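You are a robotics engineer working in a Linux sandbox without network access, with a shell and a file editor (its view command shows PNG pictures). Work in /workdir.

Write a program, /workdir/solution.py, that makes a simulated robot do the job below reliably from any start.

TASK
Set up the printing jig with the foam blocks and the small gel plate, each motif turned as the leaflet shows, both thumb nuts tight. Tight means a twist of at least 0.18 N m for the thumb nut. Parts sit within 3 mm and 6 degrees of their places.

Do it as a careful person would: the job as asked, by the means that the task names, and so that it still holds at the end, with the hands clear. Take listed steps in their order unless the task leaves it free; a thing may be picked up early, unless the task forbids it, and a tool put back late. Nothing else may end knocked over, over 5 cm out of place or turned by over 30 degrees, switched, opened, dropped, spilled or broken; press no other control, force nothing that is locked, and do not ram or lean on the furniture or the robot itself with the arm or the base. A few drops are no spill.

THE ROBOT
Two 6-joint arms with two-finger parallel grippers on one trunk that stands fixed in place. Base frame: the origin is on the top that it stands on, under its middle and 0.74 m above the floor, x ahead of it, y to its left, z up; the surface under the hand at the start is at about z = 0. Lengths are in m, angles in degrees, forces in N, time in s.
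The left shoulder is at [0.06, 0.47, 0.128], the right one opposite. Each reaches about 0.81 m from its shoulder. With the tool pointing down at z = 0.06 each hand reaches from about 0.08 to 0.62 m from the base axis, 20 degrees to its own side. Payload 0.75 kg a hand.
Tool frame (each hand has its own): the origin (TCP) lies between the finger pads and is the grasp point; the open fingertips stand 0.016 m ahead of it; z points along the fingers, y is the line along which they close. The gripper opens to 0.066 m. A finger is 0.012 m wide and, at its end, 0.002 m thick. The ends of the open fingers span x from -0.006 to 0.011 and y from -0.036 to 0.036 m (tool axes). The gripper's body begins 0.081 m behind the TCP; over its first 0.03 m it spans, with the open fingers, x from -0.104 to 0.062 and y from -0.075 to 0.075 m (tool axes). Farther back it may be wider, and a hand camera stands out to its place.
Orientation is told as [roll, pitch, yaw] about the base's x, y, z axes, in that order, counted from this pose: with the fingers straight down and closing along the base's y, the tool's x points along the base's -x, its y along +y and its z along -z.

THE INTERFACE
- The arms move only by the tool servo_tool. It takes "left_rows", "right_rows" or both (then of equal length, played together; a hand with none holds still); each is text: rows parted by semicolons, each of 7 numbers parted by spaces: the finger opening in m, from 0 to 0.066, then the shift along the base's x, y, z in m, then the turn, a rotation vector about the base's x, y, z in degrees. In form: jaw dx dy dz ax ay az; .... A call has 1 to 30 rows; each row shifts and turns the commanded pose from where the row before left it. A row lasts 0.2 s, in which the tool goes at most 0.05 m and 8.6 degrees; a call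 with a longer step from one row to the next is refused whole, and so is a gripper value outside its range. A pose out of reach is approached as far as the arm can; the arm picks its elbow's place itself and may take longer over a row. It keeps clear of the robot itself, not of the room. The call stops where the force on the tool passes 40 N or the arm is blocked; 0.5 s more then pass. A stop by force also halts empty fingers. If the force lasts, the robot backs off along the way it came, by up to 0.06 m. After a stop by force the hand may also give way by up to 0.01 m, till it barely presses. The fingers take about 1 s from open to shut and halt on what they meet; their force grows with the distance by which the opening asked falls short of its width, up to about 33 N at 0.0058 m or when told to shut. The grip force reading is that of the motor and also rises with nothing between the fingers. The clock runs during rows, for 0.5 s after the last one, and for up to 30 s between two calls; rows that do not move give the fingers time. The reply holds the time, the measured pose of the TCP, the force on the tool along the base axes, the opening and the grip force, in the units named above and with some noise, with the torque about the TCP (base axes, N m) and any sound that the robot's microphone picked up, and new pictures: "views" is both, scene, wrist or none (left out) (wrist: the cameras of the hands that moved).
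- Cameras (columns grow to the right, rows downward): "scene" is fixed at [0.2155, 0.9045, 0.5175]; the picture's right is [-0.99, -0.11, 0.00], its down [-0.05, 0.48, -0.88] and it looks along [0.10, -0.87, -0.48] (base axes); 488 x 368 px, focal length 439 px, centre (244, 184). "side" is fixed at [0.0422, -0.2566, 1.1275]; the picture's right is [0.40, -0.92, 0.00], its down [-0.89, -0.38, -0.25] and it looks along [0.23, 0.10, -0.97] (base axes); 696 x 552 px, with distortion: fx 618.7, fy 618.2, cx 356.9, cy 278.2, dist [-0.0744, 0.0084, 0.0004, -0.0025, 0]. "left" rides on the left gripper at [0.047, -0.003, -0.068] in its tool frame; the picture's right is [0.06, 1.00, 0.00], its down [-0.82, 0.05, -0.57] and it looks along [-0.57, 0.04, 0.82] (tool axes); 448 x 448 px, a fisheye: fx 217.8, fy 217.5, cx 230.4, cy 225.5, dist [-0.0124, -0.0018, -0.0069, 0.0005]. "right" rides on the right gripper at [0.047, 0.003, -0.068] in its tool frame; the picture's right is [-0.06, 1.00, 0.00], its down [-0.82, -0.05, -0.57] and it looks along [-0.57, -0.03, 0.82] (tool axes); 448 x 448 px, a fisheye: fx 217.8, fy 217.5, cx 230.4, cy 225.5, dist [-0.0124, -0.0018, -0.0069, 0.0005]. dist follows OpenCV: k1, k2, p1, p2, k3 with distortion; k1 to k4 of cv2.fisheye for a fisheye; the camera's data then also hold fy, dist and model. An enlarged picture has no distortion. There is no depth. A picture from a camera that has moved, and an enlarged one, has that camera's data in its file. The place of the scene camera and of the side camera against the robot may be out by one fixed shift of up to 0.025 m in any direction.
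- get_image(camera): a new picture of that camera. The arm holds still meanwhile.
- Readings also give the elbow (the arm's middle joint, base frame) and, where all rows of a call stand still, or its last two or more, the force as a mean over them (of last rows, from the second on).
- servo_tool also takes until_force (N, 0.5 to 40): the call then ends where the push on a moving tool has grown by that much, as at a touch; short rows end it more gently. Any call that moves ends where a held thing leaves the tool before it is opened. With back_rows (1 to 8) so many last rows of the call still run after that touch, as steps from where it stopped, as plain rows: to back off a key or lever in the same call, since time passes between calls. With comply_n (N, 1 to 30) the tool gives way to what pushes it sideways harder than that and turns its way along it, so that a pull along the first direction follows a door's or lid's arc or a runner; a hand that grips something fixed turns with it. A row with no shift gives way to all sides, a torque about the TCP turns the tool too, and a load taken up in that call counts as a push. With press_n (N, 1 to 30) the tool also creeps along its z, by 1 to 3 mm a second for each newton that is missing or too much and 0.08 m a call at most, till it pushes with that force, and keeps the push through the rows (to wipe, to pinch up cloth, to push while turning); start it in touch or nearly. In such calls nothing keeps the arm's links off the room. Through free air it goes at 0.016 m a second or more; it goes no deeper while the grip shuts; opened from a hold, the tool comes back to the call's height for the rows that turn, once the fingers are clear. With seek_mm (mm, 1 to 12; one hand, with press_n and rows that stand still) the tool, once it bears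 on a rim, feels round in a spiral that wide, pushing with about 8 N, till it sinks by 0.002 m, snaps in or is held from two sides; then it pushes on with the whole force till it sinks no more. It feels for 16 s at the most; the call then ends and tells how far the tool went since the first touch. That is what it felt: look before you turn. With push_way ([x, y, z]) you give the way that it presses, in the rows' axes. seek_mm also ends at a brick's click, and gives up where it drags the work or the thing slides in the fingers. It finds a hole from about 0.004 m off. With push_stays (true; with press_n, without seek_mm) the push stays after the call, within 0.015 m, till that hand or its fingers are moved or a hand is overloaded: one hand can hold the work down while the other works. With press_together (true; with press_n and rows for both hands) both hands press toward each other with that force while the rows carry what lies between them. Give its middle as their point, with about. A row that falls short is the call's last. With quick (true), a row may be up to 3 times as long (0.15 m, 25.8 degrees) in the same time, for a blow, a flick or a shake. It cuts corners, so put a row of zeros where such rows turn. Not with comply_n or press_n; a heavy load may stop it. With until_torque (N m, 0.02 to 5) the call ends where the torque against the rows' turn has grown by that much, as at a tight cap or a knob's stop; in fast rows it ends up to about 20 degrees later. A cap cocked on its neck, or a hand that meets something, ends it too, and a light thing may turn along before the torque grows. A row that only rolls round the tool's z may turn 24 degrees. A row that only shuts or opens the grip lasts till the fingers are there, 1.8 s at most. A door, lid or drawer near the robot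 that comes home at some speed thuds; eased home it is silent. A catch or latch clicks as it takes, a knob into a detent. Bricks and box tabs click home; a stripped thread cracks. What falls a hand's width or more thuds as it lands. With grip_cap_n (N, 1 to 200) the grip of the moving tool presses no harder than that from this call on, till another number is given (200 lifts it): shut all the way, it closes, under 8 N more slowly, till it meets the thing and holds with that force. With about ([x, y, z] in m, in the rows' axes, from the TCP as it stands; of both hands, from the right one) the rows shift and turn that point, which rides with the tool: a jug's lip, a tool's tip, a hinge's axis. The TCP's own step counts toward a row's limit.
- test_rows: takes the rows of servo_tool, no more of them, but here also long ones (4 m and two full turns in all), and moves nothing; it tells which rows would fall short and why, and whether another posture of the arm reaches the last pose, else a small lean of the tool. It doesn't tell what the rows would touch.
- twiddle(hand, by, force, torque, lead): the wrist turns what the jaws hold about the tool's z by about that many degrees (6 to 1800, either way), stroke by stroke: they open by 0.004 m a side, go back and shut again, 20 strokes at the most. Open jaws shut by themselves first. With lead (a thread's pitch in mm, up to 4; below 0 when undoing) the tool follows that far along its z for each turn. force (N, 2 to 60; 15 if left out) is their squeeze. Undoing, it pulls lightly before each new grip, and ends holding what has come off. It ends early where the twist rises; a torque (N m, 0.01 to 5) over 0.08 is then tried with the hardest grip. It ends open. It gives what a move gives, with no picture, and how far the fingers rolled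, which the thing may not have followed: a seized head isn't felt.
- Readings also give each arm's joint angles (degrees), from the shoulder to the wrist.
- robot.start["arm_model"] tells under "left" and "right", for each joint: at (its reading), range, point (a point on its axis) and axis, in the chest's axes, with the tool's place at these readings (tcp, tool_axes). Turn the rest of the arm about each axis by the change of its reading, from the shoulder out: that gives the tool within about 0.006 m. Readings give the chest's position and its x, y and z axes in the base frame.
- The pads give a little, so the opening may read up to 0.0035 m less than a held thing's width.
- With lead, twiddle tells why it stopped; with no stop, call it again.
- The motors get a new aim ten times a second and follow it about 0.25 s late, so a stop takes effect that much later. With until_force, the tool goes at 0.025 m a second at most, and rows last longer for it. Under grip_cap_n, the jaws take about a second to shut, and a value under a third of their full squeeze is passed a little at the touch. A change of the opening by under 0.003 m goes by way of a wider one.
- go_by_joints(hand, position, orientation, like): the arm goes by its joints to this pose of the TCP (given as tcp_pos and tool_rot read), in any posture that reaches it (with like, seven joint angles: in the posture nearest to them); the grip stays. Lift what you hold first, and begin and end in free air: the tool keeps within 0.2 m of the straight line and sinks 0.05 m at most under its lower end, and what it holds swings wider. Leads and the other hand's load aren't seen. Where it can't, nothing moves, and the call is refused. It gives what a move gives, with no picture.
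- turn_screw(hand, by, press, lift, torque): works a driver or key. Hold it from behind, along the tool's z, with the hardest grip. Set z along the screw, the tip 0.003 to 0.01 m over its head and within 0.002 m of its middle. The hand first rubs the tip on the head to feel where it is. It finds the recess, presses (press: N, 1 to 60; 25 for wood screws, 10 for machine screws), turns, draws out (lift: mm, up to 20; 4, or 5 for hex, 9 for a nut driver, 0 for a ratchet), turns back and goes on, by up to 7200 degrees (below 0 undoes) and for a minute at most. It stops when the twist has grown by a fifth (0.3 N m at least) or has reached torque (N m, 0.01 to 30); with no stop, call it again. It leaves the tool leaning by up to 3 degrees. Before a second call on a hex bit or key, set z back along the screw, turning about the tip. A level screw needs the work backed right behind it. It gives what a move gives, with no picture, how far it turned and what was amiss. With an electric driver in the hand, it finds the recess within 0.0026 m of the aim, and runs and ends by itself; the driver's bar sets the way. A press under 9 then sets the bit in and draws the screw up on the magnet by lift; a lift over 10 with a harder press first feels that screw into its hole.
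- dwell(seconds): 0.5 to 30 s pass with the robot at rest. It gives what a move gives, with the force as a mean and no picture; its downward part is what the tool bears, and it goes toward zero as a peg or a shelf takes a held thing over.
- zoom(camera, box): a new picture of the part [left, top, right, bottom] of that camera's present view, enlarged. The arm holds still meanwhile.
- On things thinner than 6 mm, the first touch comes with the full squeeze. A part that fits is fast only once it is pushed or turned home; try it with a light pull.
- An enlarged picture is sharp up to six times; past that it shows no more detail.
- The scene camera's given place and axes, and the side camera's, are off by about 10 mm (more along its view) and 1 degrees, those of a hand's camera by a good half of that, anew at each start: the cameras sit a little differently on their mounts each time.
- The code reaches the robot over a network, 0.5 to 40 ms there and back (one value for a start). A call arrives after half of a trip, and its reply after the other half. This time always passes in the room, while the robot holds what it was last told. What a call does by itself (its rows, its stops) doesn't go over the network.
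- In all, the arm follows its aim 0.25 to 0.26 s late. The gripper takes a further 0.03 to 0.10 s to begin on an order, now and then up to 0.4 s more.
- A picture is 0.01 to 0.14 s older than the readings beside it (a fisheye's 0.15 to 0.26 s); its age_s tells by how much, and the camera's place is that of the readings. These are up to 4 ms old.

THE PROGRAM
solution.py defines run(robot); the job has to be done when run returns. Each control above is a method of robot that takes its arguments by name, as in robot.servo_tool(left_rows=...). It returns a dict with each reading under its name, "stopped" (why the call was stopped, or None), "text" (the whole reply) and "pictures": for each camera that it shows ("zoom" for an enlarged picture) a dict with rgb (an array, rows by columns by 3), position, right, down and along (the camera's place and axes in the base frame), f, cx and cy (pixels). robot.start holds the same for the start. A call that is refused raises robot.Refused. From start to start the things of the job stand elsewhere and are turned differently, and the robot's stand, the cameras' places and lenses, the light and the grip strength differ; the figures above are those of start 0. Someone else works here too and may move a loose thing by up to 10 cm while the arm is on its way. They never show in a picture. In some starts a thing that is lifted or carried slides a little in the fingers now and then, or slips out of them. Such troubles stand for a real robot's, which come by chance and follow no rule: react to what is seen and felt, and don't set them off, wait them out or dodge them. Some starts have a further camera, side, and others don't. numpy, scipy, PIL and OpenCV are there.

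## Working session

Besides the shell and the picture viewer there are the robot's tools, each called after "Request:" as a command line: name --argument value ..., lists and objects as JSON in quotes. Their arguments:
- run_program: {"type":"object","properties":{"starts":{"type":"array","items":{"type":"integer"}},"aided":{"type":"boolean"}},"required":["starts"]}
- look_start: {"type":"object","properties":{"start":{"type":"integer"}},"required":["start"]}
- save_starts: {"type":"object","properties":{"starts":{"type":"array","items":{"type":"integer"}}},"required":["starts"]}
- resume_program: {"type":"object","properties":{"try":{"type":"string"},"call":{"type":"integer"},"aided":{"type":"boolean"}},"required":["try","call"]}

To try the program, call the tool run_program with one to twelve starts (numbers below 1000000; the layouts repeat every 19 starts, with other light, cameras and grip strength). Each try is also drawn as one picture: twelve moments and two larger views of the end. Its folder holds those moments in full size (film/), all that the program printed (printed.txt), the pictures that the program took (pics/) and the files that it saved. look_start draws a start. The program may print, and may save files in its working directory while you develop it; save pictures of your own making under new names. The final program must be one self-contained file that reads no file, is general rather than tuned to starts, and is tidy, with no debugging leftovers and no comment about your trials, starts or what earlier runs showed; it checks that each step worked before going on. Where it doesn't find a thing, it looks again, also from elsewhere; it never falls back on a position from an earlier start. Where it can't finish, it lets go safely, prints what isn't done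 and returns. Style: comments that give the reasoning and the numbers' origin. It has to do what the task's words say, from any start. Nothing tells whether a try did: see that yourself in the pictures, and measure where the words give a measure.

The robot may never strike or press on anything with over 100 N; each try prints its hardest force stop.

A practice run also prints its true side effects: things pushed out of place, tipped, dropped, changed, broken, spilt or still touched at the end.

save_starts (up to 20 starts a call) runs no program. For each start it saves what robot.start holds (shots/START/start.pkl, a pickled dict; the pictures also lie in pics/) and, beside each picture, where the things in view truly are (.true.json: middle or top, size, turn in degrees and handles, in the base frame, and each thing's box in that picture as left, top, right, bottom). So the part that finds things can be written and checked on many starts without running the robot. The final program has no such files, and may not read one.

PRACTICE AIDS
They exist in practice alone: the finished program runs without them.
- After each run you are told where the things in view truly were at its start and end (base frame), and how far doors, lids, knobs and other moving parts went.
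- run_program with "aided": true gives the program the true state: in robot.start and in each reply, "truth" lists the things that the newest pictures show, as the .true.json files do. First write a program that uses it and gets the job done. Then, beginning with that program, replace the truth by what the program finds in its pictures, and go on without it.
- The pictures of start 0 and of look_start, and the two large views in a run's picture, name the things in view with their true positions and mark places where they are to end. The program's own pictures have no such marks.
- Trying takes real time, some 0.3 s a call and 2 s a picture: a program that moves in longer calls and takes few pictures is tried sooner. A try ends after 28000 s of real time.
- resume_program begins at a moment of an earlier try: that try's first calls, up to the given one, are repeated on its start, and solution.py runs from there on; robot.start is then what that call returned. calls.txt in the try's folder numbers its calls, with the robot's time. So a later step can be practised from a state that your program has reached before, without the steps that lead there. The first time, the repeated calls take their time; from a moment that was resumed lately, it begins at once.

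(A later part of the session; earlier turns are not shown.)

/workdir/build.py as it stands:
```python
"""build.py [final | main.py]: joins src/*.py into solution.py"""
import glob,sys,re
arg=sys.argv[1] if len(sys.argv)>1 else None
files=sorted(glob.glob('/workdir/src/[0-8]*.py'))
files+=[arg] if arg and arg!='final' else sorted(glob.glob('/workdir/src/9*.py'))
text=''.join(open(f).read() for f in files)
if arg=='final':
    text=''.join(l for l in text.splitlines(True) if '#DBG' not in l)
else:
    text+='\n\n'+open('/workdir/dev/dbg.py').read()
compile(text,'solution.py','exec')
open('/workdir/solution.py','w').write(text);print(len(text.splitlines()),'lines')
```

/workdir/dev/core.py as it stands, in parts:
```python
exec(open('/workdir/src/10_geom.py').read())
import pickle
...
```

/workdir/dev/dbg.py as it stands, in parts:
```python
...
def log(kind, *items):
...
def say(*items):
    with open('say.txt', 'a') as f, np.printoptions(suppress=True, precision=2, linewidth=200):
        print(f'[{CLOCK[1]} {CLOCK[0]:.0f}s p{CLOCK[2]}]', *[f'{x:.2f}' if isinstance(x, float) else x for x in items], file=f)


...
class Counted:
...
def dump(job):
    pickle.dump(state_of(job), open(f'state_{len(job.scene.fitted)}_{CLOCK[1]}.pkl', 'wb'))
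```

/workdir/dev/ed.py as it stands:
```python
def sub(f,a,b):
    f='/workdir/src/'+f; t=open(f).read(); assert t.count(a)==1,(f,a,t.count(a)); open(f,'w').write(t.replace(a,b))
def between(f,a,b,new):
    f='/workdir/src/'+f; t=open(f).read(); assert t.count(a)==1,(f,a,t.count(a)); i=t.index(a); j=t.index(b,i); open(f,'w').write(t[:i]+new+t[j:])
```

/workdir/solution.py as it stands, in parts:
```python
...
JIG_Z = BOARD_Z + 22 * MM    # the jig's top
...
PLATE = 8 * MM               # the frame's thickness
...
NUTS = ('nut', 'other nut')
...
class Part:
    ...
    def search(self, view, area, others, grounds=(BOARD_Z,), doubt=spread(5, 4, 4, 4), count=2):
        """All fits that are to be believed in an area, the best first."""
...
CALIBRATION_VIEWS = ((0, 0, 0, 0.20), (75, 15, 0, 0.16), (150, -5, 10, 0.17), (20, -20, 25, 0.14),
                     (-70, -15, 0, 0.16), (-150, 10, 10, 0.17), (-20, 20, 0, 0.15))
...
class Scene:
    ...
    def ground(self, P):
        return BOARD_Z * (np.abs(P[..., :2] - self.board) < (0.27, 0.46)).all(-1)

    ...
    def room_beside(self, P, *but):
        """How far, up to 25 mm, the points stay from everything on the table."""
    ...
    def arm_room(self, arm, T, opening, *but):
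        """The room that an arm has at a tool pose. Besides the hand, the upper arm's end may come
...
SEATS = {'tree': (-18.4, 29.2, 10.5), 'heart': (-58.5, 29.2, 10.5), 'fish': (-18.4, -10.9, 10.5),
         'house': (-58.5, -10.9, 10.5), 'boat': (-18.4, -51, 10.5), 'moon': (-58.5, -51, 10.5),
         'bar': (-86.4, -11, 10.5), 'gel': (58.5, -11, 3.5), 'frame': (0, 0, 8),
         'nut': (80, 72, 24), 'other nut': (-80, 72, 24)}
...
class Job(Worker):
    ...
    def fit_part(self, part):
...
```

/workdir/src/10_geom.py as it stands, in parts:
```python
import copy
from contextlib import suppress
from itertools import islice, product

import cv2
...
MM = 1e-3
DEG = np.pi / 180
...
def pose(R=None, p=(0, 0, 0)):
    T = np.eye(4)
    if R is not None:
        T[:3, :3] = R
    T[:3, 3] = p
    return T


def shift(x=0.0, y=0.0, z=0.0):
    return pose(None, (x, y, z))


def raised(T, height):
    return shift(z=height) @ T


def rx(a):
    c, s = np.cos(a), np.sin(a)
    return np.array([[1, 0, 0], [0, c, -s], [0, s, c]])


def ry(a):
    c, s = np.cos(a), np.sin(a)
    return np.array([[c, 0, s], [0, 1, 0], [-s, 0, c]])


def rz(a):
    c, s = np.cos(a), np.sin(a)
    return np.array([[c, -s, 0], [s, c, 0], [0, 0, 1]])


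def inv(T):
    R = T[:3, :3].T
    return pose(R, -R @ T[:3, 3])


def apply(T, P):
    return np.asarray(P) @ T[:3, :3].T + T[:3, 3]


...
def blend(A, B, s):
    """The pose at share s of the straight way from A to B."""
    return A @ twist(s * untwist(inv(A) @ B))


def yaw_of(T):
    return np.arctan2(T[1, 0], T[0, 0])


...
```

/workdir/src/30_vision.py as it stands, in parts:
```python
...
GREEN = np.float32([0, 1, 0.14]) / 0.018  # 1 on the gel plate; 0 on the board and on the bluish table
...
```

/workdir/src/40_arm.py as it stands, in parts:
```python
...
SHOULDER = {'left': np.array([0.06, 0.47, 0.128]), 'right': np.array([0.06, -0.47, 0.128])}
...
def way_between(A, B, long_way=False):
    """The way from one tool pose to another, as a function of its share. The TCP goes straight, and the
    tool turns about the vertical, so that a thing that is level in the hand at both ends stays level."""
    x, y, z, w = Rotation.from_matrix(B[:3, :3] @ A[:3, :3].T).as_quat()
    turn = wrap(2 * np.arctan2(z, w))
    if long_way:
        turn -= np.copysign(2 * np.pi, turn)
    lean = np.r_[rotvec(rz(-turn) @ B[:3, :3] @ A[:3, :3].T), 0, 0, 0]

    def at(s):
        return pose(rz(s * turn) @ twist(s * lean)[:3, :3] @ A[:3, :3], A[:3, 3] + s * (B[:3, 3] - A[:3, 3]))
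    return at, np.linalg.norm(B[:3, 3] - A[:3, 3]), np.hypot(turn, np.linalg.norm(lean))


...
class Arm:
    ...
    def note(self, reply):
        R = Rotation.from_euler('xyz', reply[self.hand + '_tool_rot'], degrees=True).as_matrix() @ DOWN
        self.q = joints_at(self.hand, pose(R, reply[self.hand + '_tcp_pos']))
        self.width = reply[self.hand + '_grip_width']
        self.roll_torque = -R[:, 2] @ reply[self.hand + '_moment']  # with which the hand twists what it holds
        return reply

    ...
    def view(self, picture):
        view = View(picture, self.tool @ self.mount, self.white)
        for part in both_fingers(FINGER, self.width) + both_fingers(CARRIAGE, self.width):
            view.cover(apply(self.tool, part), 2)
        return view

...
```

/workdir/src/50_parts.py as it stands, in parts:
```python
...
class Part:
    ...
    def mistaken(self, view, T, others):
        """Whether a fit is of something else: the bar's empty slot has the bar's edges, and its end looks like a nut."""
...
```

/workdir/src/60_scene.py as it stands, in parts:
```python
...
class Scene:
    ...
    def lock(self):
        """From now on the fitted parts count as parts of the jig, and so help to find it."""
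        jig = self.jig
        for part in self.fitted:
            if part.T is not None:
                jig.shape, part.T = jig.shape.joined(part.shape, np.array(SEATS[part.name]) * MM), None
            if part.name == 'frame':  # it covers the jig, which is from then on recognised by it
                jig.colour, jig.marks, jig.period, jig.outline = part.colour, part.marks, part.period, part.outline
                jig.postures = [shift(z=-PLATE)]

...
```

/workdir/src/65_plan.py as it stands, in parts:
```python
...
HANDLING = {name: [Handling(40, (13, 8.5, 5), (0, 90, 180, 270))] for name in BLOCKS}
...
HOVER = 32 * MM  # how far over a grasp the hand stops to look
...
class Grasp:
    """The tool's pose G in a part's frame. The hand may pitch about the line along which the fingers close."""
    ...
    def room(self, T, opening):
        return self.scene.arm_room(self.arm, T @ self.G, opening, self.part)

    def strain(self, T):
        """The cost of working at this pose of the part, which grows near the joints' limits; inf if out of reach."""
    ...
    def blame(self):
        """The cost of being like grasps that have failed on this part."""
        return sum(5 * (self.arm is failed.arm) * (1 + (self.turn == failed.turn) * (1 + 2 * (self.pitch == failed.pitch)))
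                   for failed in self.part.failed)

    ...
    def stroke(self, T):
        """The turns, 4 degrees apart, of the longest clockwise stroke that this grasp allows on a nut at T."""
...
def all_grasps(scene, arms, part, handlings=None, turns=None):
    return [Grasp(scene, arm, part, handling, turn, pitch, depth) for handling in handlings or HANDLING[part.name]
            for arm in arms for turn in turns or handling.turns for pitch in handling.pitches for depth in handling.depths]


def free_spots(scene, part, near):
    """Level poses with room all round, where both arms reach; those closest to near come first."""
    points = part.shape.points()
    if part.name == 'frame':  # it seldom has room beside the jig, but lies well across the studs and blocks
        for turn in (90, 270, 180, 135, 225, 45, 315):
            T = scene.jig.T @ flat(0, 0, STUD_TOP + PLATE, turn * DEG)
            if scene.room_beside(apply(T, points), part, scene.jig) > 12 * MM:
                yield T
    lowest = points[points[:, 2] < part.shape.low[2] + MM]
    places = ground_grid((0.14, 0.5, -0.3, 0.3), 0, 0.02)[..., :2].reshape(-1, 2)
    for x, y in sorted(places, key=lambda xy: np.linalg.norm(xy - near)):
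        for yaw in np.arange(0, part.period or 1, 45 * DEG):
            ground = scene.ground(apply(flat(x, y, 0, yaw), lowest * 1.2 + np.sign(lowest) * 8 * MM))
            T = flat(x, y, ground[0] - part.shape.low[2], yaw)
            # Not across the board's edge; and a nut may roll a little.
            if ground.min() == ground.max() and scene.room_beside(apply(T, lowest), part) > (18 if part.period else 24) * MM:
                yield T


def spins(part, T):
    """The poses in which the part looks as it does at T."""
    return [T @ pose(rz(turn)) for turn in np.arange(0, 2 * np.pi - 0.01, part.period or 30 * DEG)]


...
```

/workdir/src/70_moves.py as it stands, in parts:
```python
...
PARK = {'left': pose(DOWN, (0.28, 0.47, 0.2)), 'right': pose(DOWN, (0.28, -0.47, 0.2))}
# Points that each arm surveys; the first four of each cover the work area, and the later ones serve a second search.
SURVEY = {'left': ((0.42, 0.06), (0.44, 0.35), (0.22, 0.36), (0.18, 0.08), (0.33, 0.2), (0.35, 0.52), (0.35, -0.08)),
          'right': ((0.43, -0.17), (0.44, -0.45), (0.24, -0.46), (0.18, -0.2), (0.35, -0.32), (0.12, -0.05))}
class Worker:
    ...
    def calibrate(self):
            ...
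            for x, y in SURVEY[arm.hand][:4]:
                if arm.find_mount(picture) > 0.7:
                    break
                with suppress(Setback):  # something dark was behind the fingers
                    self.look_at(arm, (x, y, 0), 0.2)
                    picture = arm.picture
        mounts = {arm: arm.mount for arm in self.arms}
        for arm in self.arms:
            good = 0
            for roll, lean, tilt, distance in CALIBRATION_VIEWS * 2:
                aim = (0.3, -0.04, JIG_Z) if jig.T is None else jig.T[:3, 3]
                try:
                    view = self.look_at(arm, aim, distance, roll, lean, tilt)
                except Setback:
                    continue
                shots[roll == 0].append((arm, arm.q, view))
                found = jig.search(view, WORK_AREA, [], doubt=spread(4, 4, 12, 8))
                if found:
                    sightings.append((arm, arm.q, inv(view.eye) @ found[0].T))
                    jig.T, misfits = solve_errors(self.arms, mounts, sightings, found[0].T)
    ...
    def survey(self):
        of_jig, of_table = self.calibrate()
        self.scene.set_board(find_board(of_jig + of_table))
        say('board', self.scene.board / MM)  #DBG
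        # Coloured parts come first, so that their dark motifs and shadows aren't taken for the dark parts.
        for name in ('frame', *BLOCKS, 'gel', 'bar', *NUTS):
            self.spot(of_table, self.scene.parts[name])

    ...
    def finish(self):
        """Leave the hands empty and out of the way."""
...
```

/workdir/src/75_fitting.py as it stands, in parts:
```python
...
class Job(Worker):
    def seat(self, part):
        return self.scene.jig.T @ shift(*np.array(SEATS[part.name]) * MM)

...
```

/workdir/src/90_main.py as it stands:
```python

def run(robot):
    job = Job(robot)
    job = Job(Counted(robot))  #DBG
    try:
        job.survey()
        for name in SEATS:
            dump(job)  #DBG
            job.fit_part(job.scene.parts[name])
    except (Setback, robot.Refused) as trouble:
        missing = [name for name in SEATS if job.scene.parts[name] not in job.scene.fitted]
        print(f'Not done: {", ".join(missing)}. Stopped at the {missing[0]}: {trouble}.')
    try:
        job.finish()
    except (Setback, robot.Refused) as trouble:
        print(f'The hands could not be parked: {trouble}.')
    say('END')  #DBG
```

```bash
cd /workdir; python3 - <<'E'
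exec(open('/workdir/dev/ed.py').read())
sub('10_geom.py','''import copy
from contextlib import suppress
from itertools import islice, product
''','''"""Sets up the printing jig: six foam blocks, the lock bar, the gel plate, the frame and both thumb nuts.

The parts have less than a millimetre of play, while the soft arms are several millimetres from where they are read.
So the program works as follows.

- It uses the hands' cameras alone. A thing is found by its colour and outline, and then measured by fitting a model
  of its edges to the picture.
- Pictures of the jig from several sides calibrate both arms first.
- Each part is looked at again before it is gripped, and in the hand together with the jig. Then it is slid against
  the pocket's walls or its neighbours, which take out the last millimetre.
- Each part is checked in its seat, by sight or with a finger, before the next one is begun. One that has slipped,
  tumbled or been moved is searched for and fitted anew.
- The nuts are turned stroke by stroke till the wrist feels the twist, and are then seen to be down on the frame.

Poses are 4 x 4 matrices in the base frame, in metres and radians; tables of sizes are in millimetres and degrees.
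"""
import copy
from contextlib import suppress
from itertools import cycle, islice, product
''')
sub('70_moves.py','''            good = 0
            for roll, lean, tilt, distance in CALIBRATION_VIEWS * 2:
                aim = (0.3, -0.04, JIG_Z) if jig.T is None else jig.T[:3, 3]
''','''            good, places = 0, cycle((MIDDLE, MIDDLE) + SURVEY[arm.hand])
            for roll, lean, tilt, distance in CALIBRATION_VIEWS * 2:
                aim = (*next(places), JIG_Z) if jig.T is None else jig.T[:3, 3]
''')
sub('70_moves.py','''# Points that each arm surveys;''','''MIDDLE = (0.3, -0.04)  # of the area that both arms reach; the search for the jig begins there
# Points that each arm surveys;''')
sub('60_scene.py','''                jig.postures = [shift(z=-PLATE)]''','''                jig.postures, jig.good = [shift(z=-PLATE)], part.good''')
open('/workdir/src/90_main.py','w').write('''

def run(robot):
    job = Job(robot)
    job = Job(Counted(robot))  #DBG
    try:
        job.survey()
        for name in SEATS:
            dump(job)  #DBG
            job.fit_part(job.scene.parts[name])
    except Exception as trouble:  # whatever it was, the hands must still let go and get clear
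        say(traceback.format_exc())  #DBG
        missing = [name for name in SEATS if job.scene.parts[name] not in job.scene.fitted]
        print(f'Not done: {", ".join(missing)}. Stopped at the {missing[0]}: {trouble}.')
    try:
        job.finish()
    except (Setback, robot.Refused) as trouble:
        print(f'The hands could not be parked: {trouble}.')
    say('END')  #DBG
''')
E
python3 build.py final; python3 - <<'E'
import ast,re,builtins
src=open('/workdir/solution.py').read()
tree=ast.parse(src)
# names defined but never used
defs=set()
for n in ast.walk(tree):
    if isinstance(n,(ast.FunctionDef,ast.ClassDef)): defs.add(n.name)
    if isinstance(n,ast.Name) and isinstance(n.ctx,ast.Store): defs.add(n.id)
    if isinstance(n,ast.Attribute) and isinstance(n.ctx,ast.Store): defs.add(n.attr)
    if isinstance(n,ast.alias): defs.add(n.asname or n.name)
used={n.id for n in ast.walk(tree) if isinstance(n,ast.Name) and isinstance(n.ctx,ast.Load)}|{n.attr for n in ast.walk(tree) if isinstance(n,ast.Attribute) and isinstance(n.ctx,ast.Load)}
print('unused',sorted(defs-used))
args={a.arg for n in ast.walk(tree) if isinstance(n,ast.arguments) for a in n.args+n.kwonlyargs+[x for x in (n.vararg,n.kwarg) if x]}|{n.name for n in ast.walk(tree) if isinstance(n,ast.ExceptHandler)}
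print('undefined',sorted({n.id for n in ast.walk(tree) if isinstance(n,ast.Name) and isinstance(n.ctx,ast.Load)}-defs-args-set(dir(builtins))))
# per function unused locals / args
for f in ast.walk(tree):
    if isinstance(f,ast.FunctionDef):
        st={n.id for n in ast.walk(f) if isinstance(n,ast.Name) and isinstance(n.ctx,ast.Store)}|{a.arg for a in f.args.args}
        ld={n.id for n in ast.walk(f) if isinstance(n,ast.Name) and isinstance(n.ctx,ast.Load)}
        u=st-ld-{'_','self'}
        if u: print(f.name,u)
print('long',[(i+1,len(l)) for i,l in enumerate(src.splitlines()) if len(l)>125])
print([l for l in src.splitlines() if re.search(r'\b(trial|start \d|run \d|earlier|debug|TODO|open\()',l)])
E
```

```text
1925 lines
unused ['_', '__init__', 'blend']
undefined []
way_between {'x', 'y'}
edges {'eye'}
long [(490, 129), (819, 128), (866, 136), (1053, 126), (1127, 129), (1228, 133), (1237, 127), (1845, 127)]
['    marks are the pattern\'s outlines (mm), each with the evidence due in it; later ones cover earlier ones."""']
```

```bash
cd /workdir; grep -rn "blend" src dev/*.py | head; awk 'length>121 {print FILENAME":"FNR": "$0}' src/*.py | grep -v DBG
```

```text
src/10_geom.py:86:def blend(A, B, s):
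dev/plan_push.py:201:                    and all(scene.arm_room(arm, blend(start, end, s), 0, part) > -MM for s in (0.25, 0.5, 0.75, 1))):
dev/solution_029.py:70:def blend(A, B, s):
dev/solution_031.py:70:def blend(A, B, s):
dev/solution_033.py:70:def blend(A, B, s):
dev/solution_034.py:70:def blend(A, B, s):
dev/solution_041.py:70:def blend(A, B, s):
src/30_vision.py:184:         measure = cv2.blur(view.chroma @ GREEN, (3, 3)) / 0.3 - 1.6 if name == 'gel' else -np.log(view.light / 0.42 + 0.01) / 0.5
src/40_arm.py:147:             reply = self.note(self.robot.servo_tool(**{self.hand + '_rows': '; '.join(rows[first:first + 30])}, **options))
src/50_parts.py:67:         return sorted((f for f in fits if f.share > self.good and f.seen > self.least and not self.mistaken(view, f.T, others)),
src/50_parts.py:84:     tumbles = [np.eye(3), rx(np.pi)] + [rz(turn * DEG) @ rx(tilt * DEG) for tilt in (90, 45) for turn in range(0, 360, 30)]
src/50_parts.py:114:             weight = np.all([np.roll(plain, n, axis) for n in (-half, half)], 0) / np.linalg.norm(ground - view.eye[:3, 3], axis=2) ** 4
src/65_plan.py:20: HANDLING['gel'] = [Handling(56, (16, 10.5), (90, 270), (0, y, 8.5), 18 + abs(y) / 2, cost=1.5 * abs(y)) for y in (0, -30, 30)]
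src/65_plan.py:65:         return sum(5 * (self.arm is failed.arm) * (1 + (self.turn == failed.turn) * (1 + 2 * (self.pitch == failed.pitch)))
src/65_plan.py:95:         free = [jump < 20 * DEG and self.arm.reaches(raised(P @ self.G, 20 * MM)) and self.room(P, self.width + 12 * MM) > 2 * MM
src/65_plan.py:107:             for arm in arms for turn in turns or handling.turns for pitch in handling.pitches for depth in handling.depths]
src/65_plan.py:125:             if ground.min() == ground.max() and scene.room_beside(apply(T, lowest), part) > (18 if part.period else 24) * MM:
src/65_plan.py:194:     starts += [(top + (x * MM, y * MM, 0), way, 0) for way in ways for x, y in ((0, 0), (5, 0), (-5, 0), (0, 5), (0, -5))]
src/65_plan.py:195:     leans = [np.eye(3)] + [rz(a * DEG) @ ry(lean * DEG) @ rz(-a * DEG) for lean in (15, 30, 45) for a in range(0, 360, 45)]
src/65_plan.py:199:         if all(arm.reaches(T) and scene.arm_room(arm, T, 0, part) > 0 for P in poses for T in (raised(P, -depth), raised(P, HOVER))):
src/65_plan.py:209:         return [(g.leaving(T, [goal @ step @ inv(goal) @ T for step in way]), g, T) for g in grasps for T in spins(part, goal)]
src/65_plan.py:211:     strokes = {(g.arm, g.pitch): 4 * len(g.stroke(raised(goal, 6 * MM))) for g in all_grasps(scene, arms, part, turns=(0,))}
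src/65_plan.py:241:         first, T = min(((g, T) for g in firsts for T in spins(part, spot)), key=lambda e: firsts[e[0]] + e[0].strain(e[1]))
src/70_moves.py:142:         nearest = min(self.arms, key=lambda arm: np.linalg.norm(SHOULDER[arm.hand][:2] - near) - 0.15 * (arm in self.busy))
src/75_fitting.py:160:             return seat @ shift(z=height * MM) @ hole @ pose(rz(swing * DEG) @ ry(side * dip * DEG)) @ inv(hole) @ grasp.G
src/75_fitting.py:250:         Of the pull of 7 mm, a loose nut follows 4 or more; a fast one mostly less than 2, as it lifts the jig's corner."""
src/75_fitting.py:324:         strokes = [(g, g.stroke(raised(self.seat(part), 4 * MM))) for g in all_grasps(self.scene, self.arms, part, turns=(0,))]
src/75_fitting.py:325:         grasp, turns = max(strokes, key=lambda s: len(s[1]) - 0.15 * s[0].cost - s[0].blame() + 5 * (s[0].arm in self.busy))
```

```bash
cd /workdir; python3 build.py final; cp solution.py /tmp/before.py; python3 - <<'E'
exec(open('/workdir/dev/ed.py').read())
between('10_geom.py','def blend(A, B, s):','def yaw_of','')
sub('30_vision.py',"""        measure = cv2.blur(view.chroma @ GREEN, (3, 3)) / 0.3 - 1.6 if name == 'gel' else -np.log(view.light / 0.42 + 0.01) / 0.5
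""","""        measure = (cv2.blur(view.chroma @ GREEN, (3, 3)) / 0.3 - 1.6 if name == 'gel'
                   else -np.log(view.light / 0.42 + 0.01) / 0.5)
""")
sub('40_arm.py',"""            reply = self.note(self.robot.servo_tool(**{self.hand + '_rows': '; '.join(rows[first:first + 30])}, **options))
""","""            text = '; '.join(rows[first:first + 30])
            reply = self.note(self.robot.servo_tool(**{self.hand + '_rows': text}, **options))
""")
sub('40_arm.py',"    x, y, z, w = Rotation","    _, _, z, w = Rotation")
sub('50_parts.py',"""        return sorted((f for f in fits if f.share > self.good and f.seen > self.least and not self.mistaken(view, f.T, others)),
                      key=lambda f: -f.merit)
""","""        believed = [f for f in fits if f.share > self.good and f.seen > self.least]
        return sorted((f for f in believed if not self.mistaken(view, f.T, others)), key=lambda f: -f.merit)
""")
sub('50_parts.py',"""    tumbles = [np.eye(3), rx(np.pi)] + [rz(turn * DEG) @ rx(tilt * DEG) for tilt in (90, 45) for turn in range(0, 360, 30)]
""","""    tumbles = [np.eye(3), rx(np.pi)]
    tumbles += [rz(turn * DEG) @ rx(tilt * DEG) for tilt in (90, 45) for turn in range(0, 360, 30)]
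""")
sub('50_parts.py',"""            weight = np.all([np.roll(plain, n, axis) for n in (-half, half)], 0) / np.linalg.norm(ground - view.eye[:3, 3], axis=2) ** 4
""","""            weight = (np.all([np.roll(plain, n, axis) for n in (-half, half)], 0)
                      / np.linalg.norm(ground - view.eye[:3, 3], axis=2) ** 4)
""")
sub('65_plan.py',"""18 + abs(y) / 2, cost=1.5 * abs(y)) for y in (0, -30, 30)]
""","""18 + abs(y) / 2, cost=1.5 * abs(y))
                   for y in (0, -30, 30)]
""")
sub('65_plan.py',"""        return sum(5 * (self.arm is failed.arm) * (1 + (self.turn == failed.turn) * (1 + 2 * (self.pitch == failed.pitch)))
                   for failed in self.part.failed)
""","""        return sum(5 * (1 + (self.turn == failed.turn) * (1 + 2 * (self.pitch == failed.pitch)))
                   for failed in self.part.failed if failed.arm is self.arm)
""")
sub('65_plan.py',"""20 * MM)) and self.room(P, self.width + 12 * MM) > 2 * MM
""","""20 * MM))
                and self.room(P, self.width + 12 * MM) > 2 * MM
""")
sub('65_plan.py',"""    return [Grasp(scene, arm, part, handling, turn, pitch, depth) for handling in handlings or HANDLING[part.name]
            for arm in arms for turn in turns or handling.turns for pitch in handling.pitches for depth in handling.depths]
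""","""    return [Grasp(scene, arm, part, handling, turn, pitch, depth) for handling in handlings or HANDLING[part.name]
            for arm, turn, pitch, depth in product(arms, turns or handling.turns, handling.pitches, handling.depths)]
""")
sub('65_plan.py',"""            # Not across the board's edge; and a nut may roll a little.
            if ground.min() == ground.max() and scene.room_beside(apply(T, lowest), part) > (18 if part.period else 24) * MM:
""","""            level = ground.min() == ground.max()  # not across the board's edge
            if level and scene.room_beside(apply(T, lowest), part) > (24 if part.name in NUTS else 18) * MM:  # nuts roll
""")
sub('65_plan.py',"""    starts += [(top + (x * MM, y * MM, 0), way, 0) for way in ways for x, y in ((0, 0), (5, 0), (-5, 0), (0, 5), (0, -5))]
    leans = [np.eye(3)] + [rz(a * DEG) @ ry(lean * DEG) @ rz(-a * DEG) for lean in (15, 30, 45) for a in range(0, 360, 45)]
""","""    starts += [(top + (x * MM, y * MM, 0), way, 0)
               for way in ways for x, y in ((0, 0), (5, 0), (-5, 0), (0, 5), (0, -5))]
    leans = [np.eye(3)] + [rz(a * DEG) @ ry(lean * DEG) @ rz(-a * DEG)
                           for lean in (15, 30, 45) for a in range(0, 360, 45)]
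""")
sub('65_plan.py',"""scene.arm_room(arm, T, 0, part) > 0 for P in poses for T in (raised(P, -depth), raised(P, HOVER))):
""","""scene.arm_room(arm, T, 0, part) > 0
               for P in poses for T in (raised(P, -depth), raised(P, HOVER))):
""")
sub('65_plan.py',"""for step in way]), g, T) for g in grasps for T in spins(part, goal)]
""","""for step in way]), g, T)
                for g in grasps for T in spins(part, goal)]
""")
sub('65_plan.py',"""4 * len(g.stroke(raised(goal, 6 * MM))) for g in all_grasps(scene, arms, part, turns=(0,))}
""","""4 * len(g.stroke(raised(goal, 6 * MM)))
               for g in all_grasps(scene, arms, part, turns=(0,))}
""")
sub('65_plan.py',"""for T in spins(part, spot)), key=lambda e: firsts[e[0]] + e[0].strain(e[1]))
""","""for T in spins(part, spot)),
                       key=lambda e: firsts[e[0]] + e[0].strain(e[1]))
""")
sub('70_moves.py',"""        nearest = min(self.arms, key=lambda arm: np.linalg.norm(SHOULDER[arm.hand][:2] - near) - 0.15 * (arm in self.busy))
""","""        nearest = min(self.arms,
                      key=lambda arm: np.linalg.norm(SHOULDER[arm.hand][:2] - near) - 0.15 * (arm in self.busy))
""")
sub('75_fitting.py',"""            return seat @ shift(z=height * MM) @ hole @ pose(rz(swing * DEG) @ ry(side * dip * DEG)) @ inv(hole) @ grasp.G
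""","""            about_hole = hole @ pose(rz(swing * DEG) @ ry(side * dip * DEG)) @ inv(hole)
            return seat @ shift(z=height * MM) @ about_hole @ grasp.G
""")
sub('75_fitting.py',"""a loose nut follows 4 or more; a fast one mostly less than 2, as it lifts the jig's corner.""","""a loose nut follows 4 or more; a fast one, which lifts the jig's corner, mostly under 2.""")
sub('75_fitting.py',"""        strokes = [(g, g.stroke(raised(self.seat(part), 4 * MM))) for g in all_grasps(self.scene, self.arms, part, turns=(0,))]
        grasp, turns = max(strokes, key=lambda s: len(s[1]) - 0.15 * s[0].cost - s[0].blame() + 5 * (s[0].arm in self.busy))
        self.chosen = grasp
        arm, opening = grasp.arm, grasp.width + 12 * MM
""","""        strokes = {g: g.stroke(raised(self.seat(part), 4 * MM))
                   for g in all_grasps(self.scene, self.arms, part, turns=(0,))}
        grasp = max(strokes, key=lambda g: len(strokes[g]) - 0.15 * g.cost - g.blame() + 5 * (g.arm in self.busy))
        self.chosen, arm, turns, opening = grasp, grasp.arm, strokes[grasp], grasp.width + 12 * MM
""")
E
python3 build.py final; diff /tmp/before.py solution.py | grep -c '^[<>]'; awk 'length>121' solution.py; python3 build.py; grep -n "say('screw'" -B6 -A3 solution.py; OMP_NUM_THREADS=1 timeout 550 python3 dev/ksim.py list 3 2>&1 | tail -5
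```

```text
1925 lines
1934 lines
65
        strokes = [(g, g.stroke(raised(self.seat(part), 4 * MM))) for g in all_grasps(self.scene, self.arms, part, turns=(0,))]
        grasp, turns = max(strokes, key=lambda s: len(s[1]) - 0.15 * s[0].cost - s[0].blame() + 5 * (s[0].arm in self.busy))
2060 lines
1900-
1901-    def screw(self, part):
1902-        """Turn a nut on its stud till it is tight. Tells whether it is; if not, it is to be put on anew."""
1903-        strokes = [(g, g.stroke(raised(self.seat(part), 4 * MM))) for g in all_grasps(self.scene, self.arms, part, turns=(0,))]
1904-        grasp, turns = max(strokes, key=lambda s: len(s[1]) - 0.15 * s[0].cost - s[0].blame() + 5 * (s[0].arm in self.busy))
1905-        self.chosen = grasp
1906:        say('screw', grasp.label, 4 * len(turns))  #DBG
1907-        arm, opening = grasp.arm, grasp.width + 12 * MM
1908-        height, tight, turned = np.clip(self.misplacement(part, part.T)[5], 0, START_OF_THREAD), False, 0
1909-        while turns and turned < 12:  # the thread has 6 turns
3 ok ['r-25:112', 'r0:332'] room 6 elbow 28 relays 1 18s 0 []
bad 0Traceback (most recent call last):
  File "<stdin>", line 80, in <module>
  File "<string>", line 2, in sub
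AssertionError: ('/workdir/src/75_fitting.py', '        strokes = [(g, g.stroke(raised(self.seat(part), 4 * MM))) for g in all_grasps(self.scene, self.arms, part, turns=(0,))]\n        grasp, turns = max(strokes, key=lambda s: len(s[1]) - 0.15 * s[0].cost - s[0].blame() + 5 * (s[0].arm in self.busy))\n        self.chosen = grasp\n        arm, opening = grasp.arm, grasp.width + 12 * MM\n', 0)
```

```bash
cd /workdir; python3 - <<'E'
exec(open('/workdir/dev/ed.py').read())
sub('75_fitting.py',"""        strokes = [(g, g.stroke(raised(self.seat(part), 4 * MM))) for g in all_grasps(self.scene, self.arms, part, turns=(0,))]
        grasp, turns = max(strokes, key=lambda s: len(s[1]) - 0.15 * s[0].cost - s[0].blame() + 5 * (s[0].arm in self.busy))
        self.chosen = grasp
""","""        strokes = {g: g.stroke(raised(self.seat(part), 4 * MM))
                   for g in all_grasps(self.scene, self.arms, part, turns=(0,))}
        grasp = max(strokes, key=lambda g: len(strokes[g]) - 0.15 * g.cost - g.blame() + 5 * (g.arm in self.busy))
        self.chosen, turns = grasp, strokes[grasp]
""")
E
python3 build.py final; diff /tmp/before.py solution.py; python3 build.py; OMP_NUM_THREADS=1 timeout 550 python3 dev/ksim.py list 3 16 7 2>&1 | tail -5
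```

```text
1935 lines
86,90d85
< def blend(A, B, s):
<     """The pose at share s of the straight way from A to B."""
<     return A @ twist(s * untwist(inv(A) @ B))
< 
< 
490c485,486
<         measure = cv2.blur(view.chroma @ GREEN, (3, 3)) / 0.3 - 1.6 if name == 'gel' else -np.log(view.light / 0.42 + 0.01) / 0.5
---
>         measure = (cv2.blur(view.chroma @ GREEN, (3, 3)) / 0.3 - 1.6 if name == 'gel'
>                    else -np.log(view.light / 0.42 + 0.01) / 0.5)
597c593
<     x, y, z, w = Rotation.from_matrix(B[:3, :3] @ A[:3, :3].T).as_quat()
---
>     _, _, z, w = Rotation.from_matrix(B[:3, :3] @ A[:3, :3].T).as_quat()
680c676,677
<             reply = self.note(self.robot.servo_tool(**{self.hand + '_rows': '; '.join(rows[first:first + 30])}, **options))
---
>             text = '; '.join(rows[first:first + 30])
>             reply = self.note(self.robot.servo_tool(**{self.hand + '_rows': text}, **options))
819,820c816,817
<         return sorted((f for f in fits if f.share > self.good and f.seen > self.least and not self.mistaken(view, f.T, others)),
<                       key=lambda f: -f.merit)
---
>         believed = [f for f in fits if f.share > self.good and f.seen > self.least]
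>         return sorted((f for f in believed if not self.mistaken(view, f.T, others)), key=lambda f: -f.merit)
836c833,834
<     tumbles = [np.eye(3), rx(np.pi)] + [rz(turn * DEG) @ rx(tilt * DEG) for tilt in (90, 45) for turn in range(0, 360, 30)]
---
>     tumbles = [np.eye(3), rx(np.pi)]
>     tumbles += [rz(turn * DEG) @ rx(tilt * DEG) for tilt in (90, 45) for turn in range(0, 360, 30)]
866c864,865
<             weight = np.all([np.roll(plain, n, axis) for n in (-half, half)], 0) / np.linalg.norm(ground - view.eye[:3, 3], axis=2) ** 4
---
>             weight = (np.all([np.roll(plain, n, axis) for n in (-half, half)], 0)
>                       / np.linalg.norm(ground - view.eye[:3, 3], axis=2) ** 4)
1053c1052,1053
< HANDLING['gel'] = [Handling(56, (16, 10.5), (90, 270), (0, y, 8.5), 18 + abs(y) / 2, cost=1.5 * abs(y)) for y in (0, -30, 30)]
---
> HANDLING['gel'] = [Handling(56, (16, 10.5), (90, 270), (0, y, 8.5), 18 + abs(y) / 2, cost=1.5 * abs(y))
>                    for y in (0, -30, 30)]
1097,1098c1097,1098
<         return sum(5 * (self.arm is failed.arm) * (1 + (self.turn == failed.turn) * (1 + 2 * (self.pitch == failed.pitch)))
<                    for failed in self.part.failed)
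---
>         return sum(5 * (1 + (self.turn == failed.turn) * (1 + 2 * (self.pitch == failed.pitch)))
>                    for failed in self.part.failed if failed.arm is self.arm)
1127c1127,1128
<         free = [jump < 20 * DEG and self.arm.reaches(raised(P @ self.G, 20 * MM)) and self.room(P, self.width + 12 * MM) > 2 * MM
---
>         free = [jump < 20 * DEG and self.arm.reaches(raised(P @ self.G, 20 * MM))
>                 and self.room(P, self.width + 12 * MM) > 2 * MM
1139c1140
<             for arm in arms for turn in turns or handling.turns for pitch in handling.pitches for depth in handling.depths]
---
>             for arm, turn, pitch, depth in product(arms, turns or handling.turns, handling.pitches, handling.depths)]
1156,1157c1157,1158
<             # Not across the board's edge; and a nut may roll a little.
<             if ground.min() == ground.max() and scene.room_beside(apply(T, lowest), part) > (18 if part.period else 24) * MM:
---
>             level = ground.min() == ground.max()  # not across the board's edge
>             if level and scene.room_beside(apply(T, lowest), part) > (24 if part.name in NUTS else 18) * MM:  # nuts roll
1223,1224c1224,1227
<     starts += [(top + (x * MM, y * MM, 0), way, 0) for way in ways for x, y in ((0, 0), (5, 0), (-5, 0), (0, 5), (0, -5))]
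<     leans = [np.eye(3)] + [rz(a * DEG) @ ry(lean * DEG) @ rz(-a * DEG) for lean in (15, 30, 45) for a in range(0, 360, 45)]
---
>     starts += [(top + (x * MM, y * MM, 0), way, 0)
>                for way in ways for x, y in ((0, 0), (5, 0), (-5, 0), (0, 5), (0, -5))]
>     leans = [np.eye(3)] + [rz(a * DEG) @ ry(lean * DEG) @ rz(-a * DEG)
>                            for lean in (15, 30, 45) for a in range(0, 360, 45)]
1228c1231,1232
<         if all(arm.reaches(T) and scene.arm_room(arm, T, 0, part) > 0 for P in poses for T in (raised(P, -depth), raised(P, HOVER))):
---
>         if all(arm.reaches(T) and scene.arm_room(arm, T, 0, part) > 0
>                for P in poses for T in (raised(P, -depth), raised(P, HOVER))):
1237c1241,1242
<         return [(g.leaving(T, [goal @ step @ inv(goal) @ T for step in way]), g, T) for g in grasps for T in spins(part, goal)]
---
>         return [(g.leaving(T, [goal @ step @ inv(goal) @ T for step in way]), g, T)
>                 for g in grasps for T in spins(part, goal)]
1239c1244,1245
<     strokes = {(g.arm, g.pitch): 4 * len(g.stroke(raised(goal, 6 * MM))) for g in all_grasps(scene, arms, part, turns=(0,))}
---
>     strokes = {(g.arm, g.pitch): 4 * len(g.stroke(raised(goal, 6 * MM)))
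>                for g in all_grasps(scene, arms, part, turns=(0,))}
1268c1274,1275
<         first, T = min(((g, T) for g in firsts for T in spins(part, spot)), key=lambda e: firsts[e[0]] + e[0].strain(e[1]))
---
>         first, T = min(((g, T) for g in firsts for T in spins(part, spot)),
>                        key=lambda e: firsts[e[0]] + e[0].strain(e[1]))
1411c1418,1419
<         nearest = min(self.arms, key=lambda arm: np.linalg.norm(SHOULDER[arm.hand][:2] - near) - 0.15 * (arm in self.busy))
---
>         nearest = min(self.arms,
>                       key=lambda arm: np.linalg.norm(SHOULDER[arm.hand][:2] - near) - 0.15 * (arm in self.busy))
1699c1707,1708
<             return seat @ shift(z=height * MM) @ hole @ pose(rz(swing * DEG) @ ry(side * dip * DEG)) @ inv(hole) @ grasp.G
---
>             about_hole = hole @ pose(rz(swing * DEG) @ ry(side * dip * DEG)) @ inv(hole)
>             return seat @ shift(z=height * MM) @ about_hole @ grasp.G
1780c1789
<         Of the pull of 7 mm, a loose nut follows 4 or more; a fast one mostly less than 2, as it lifts the jig's corner."""
---
>         Of the pull of 7 mm, a loose nut follows 4 or more; a fast one, which lifts the jig's corner, mostly under 2."""
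1845,1847c1854,1857
<         strokes = [(g, g.stroke(raised(self.seat(part), 4 * MM))) for g in all_grasps(self.scene, self.arms, part, turns=(0,))]
<         grasp, turns = max(strokes, key=lambda s: len(s[1]) - 0.15 * s[0].cost - s[0].blame() + 5 * (s[0].arm in self.busy))
<         self.chosen = grasp
---
>         strokes = {g: g.stroke(raised(self.seat(part), 4 * MM))
>                    for g in all_grasps(self.scene, self.arms, part, turns=(0,))}
>         grasp = max(strokes, key=lambda g: len(strokes[g]) - 0.15 * g.cost - g.blame() + 5 * (g.arm in self.busy))
>         self.chosen, turns = grasp, strokes[grasp]
2061 lines
3 ok ['r-25:112', 'r0:332'] room 6 elbow 28 relays 1 18s 0 []
16 ok ['r0:332', 'l-5:164'] room 8 elbow 27 relays 4 24s 0 []
7 ok ['r0:332', 'l0:332'] room 13 elbow 30 relays 2 26s 0 []
bad 0
```

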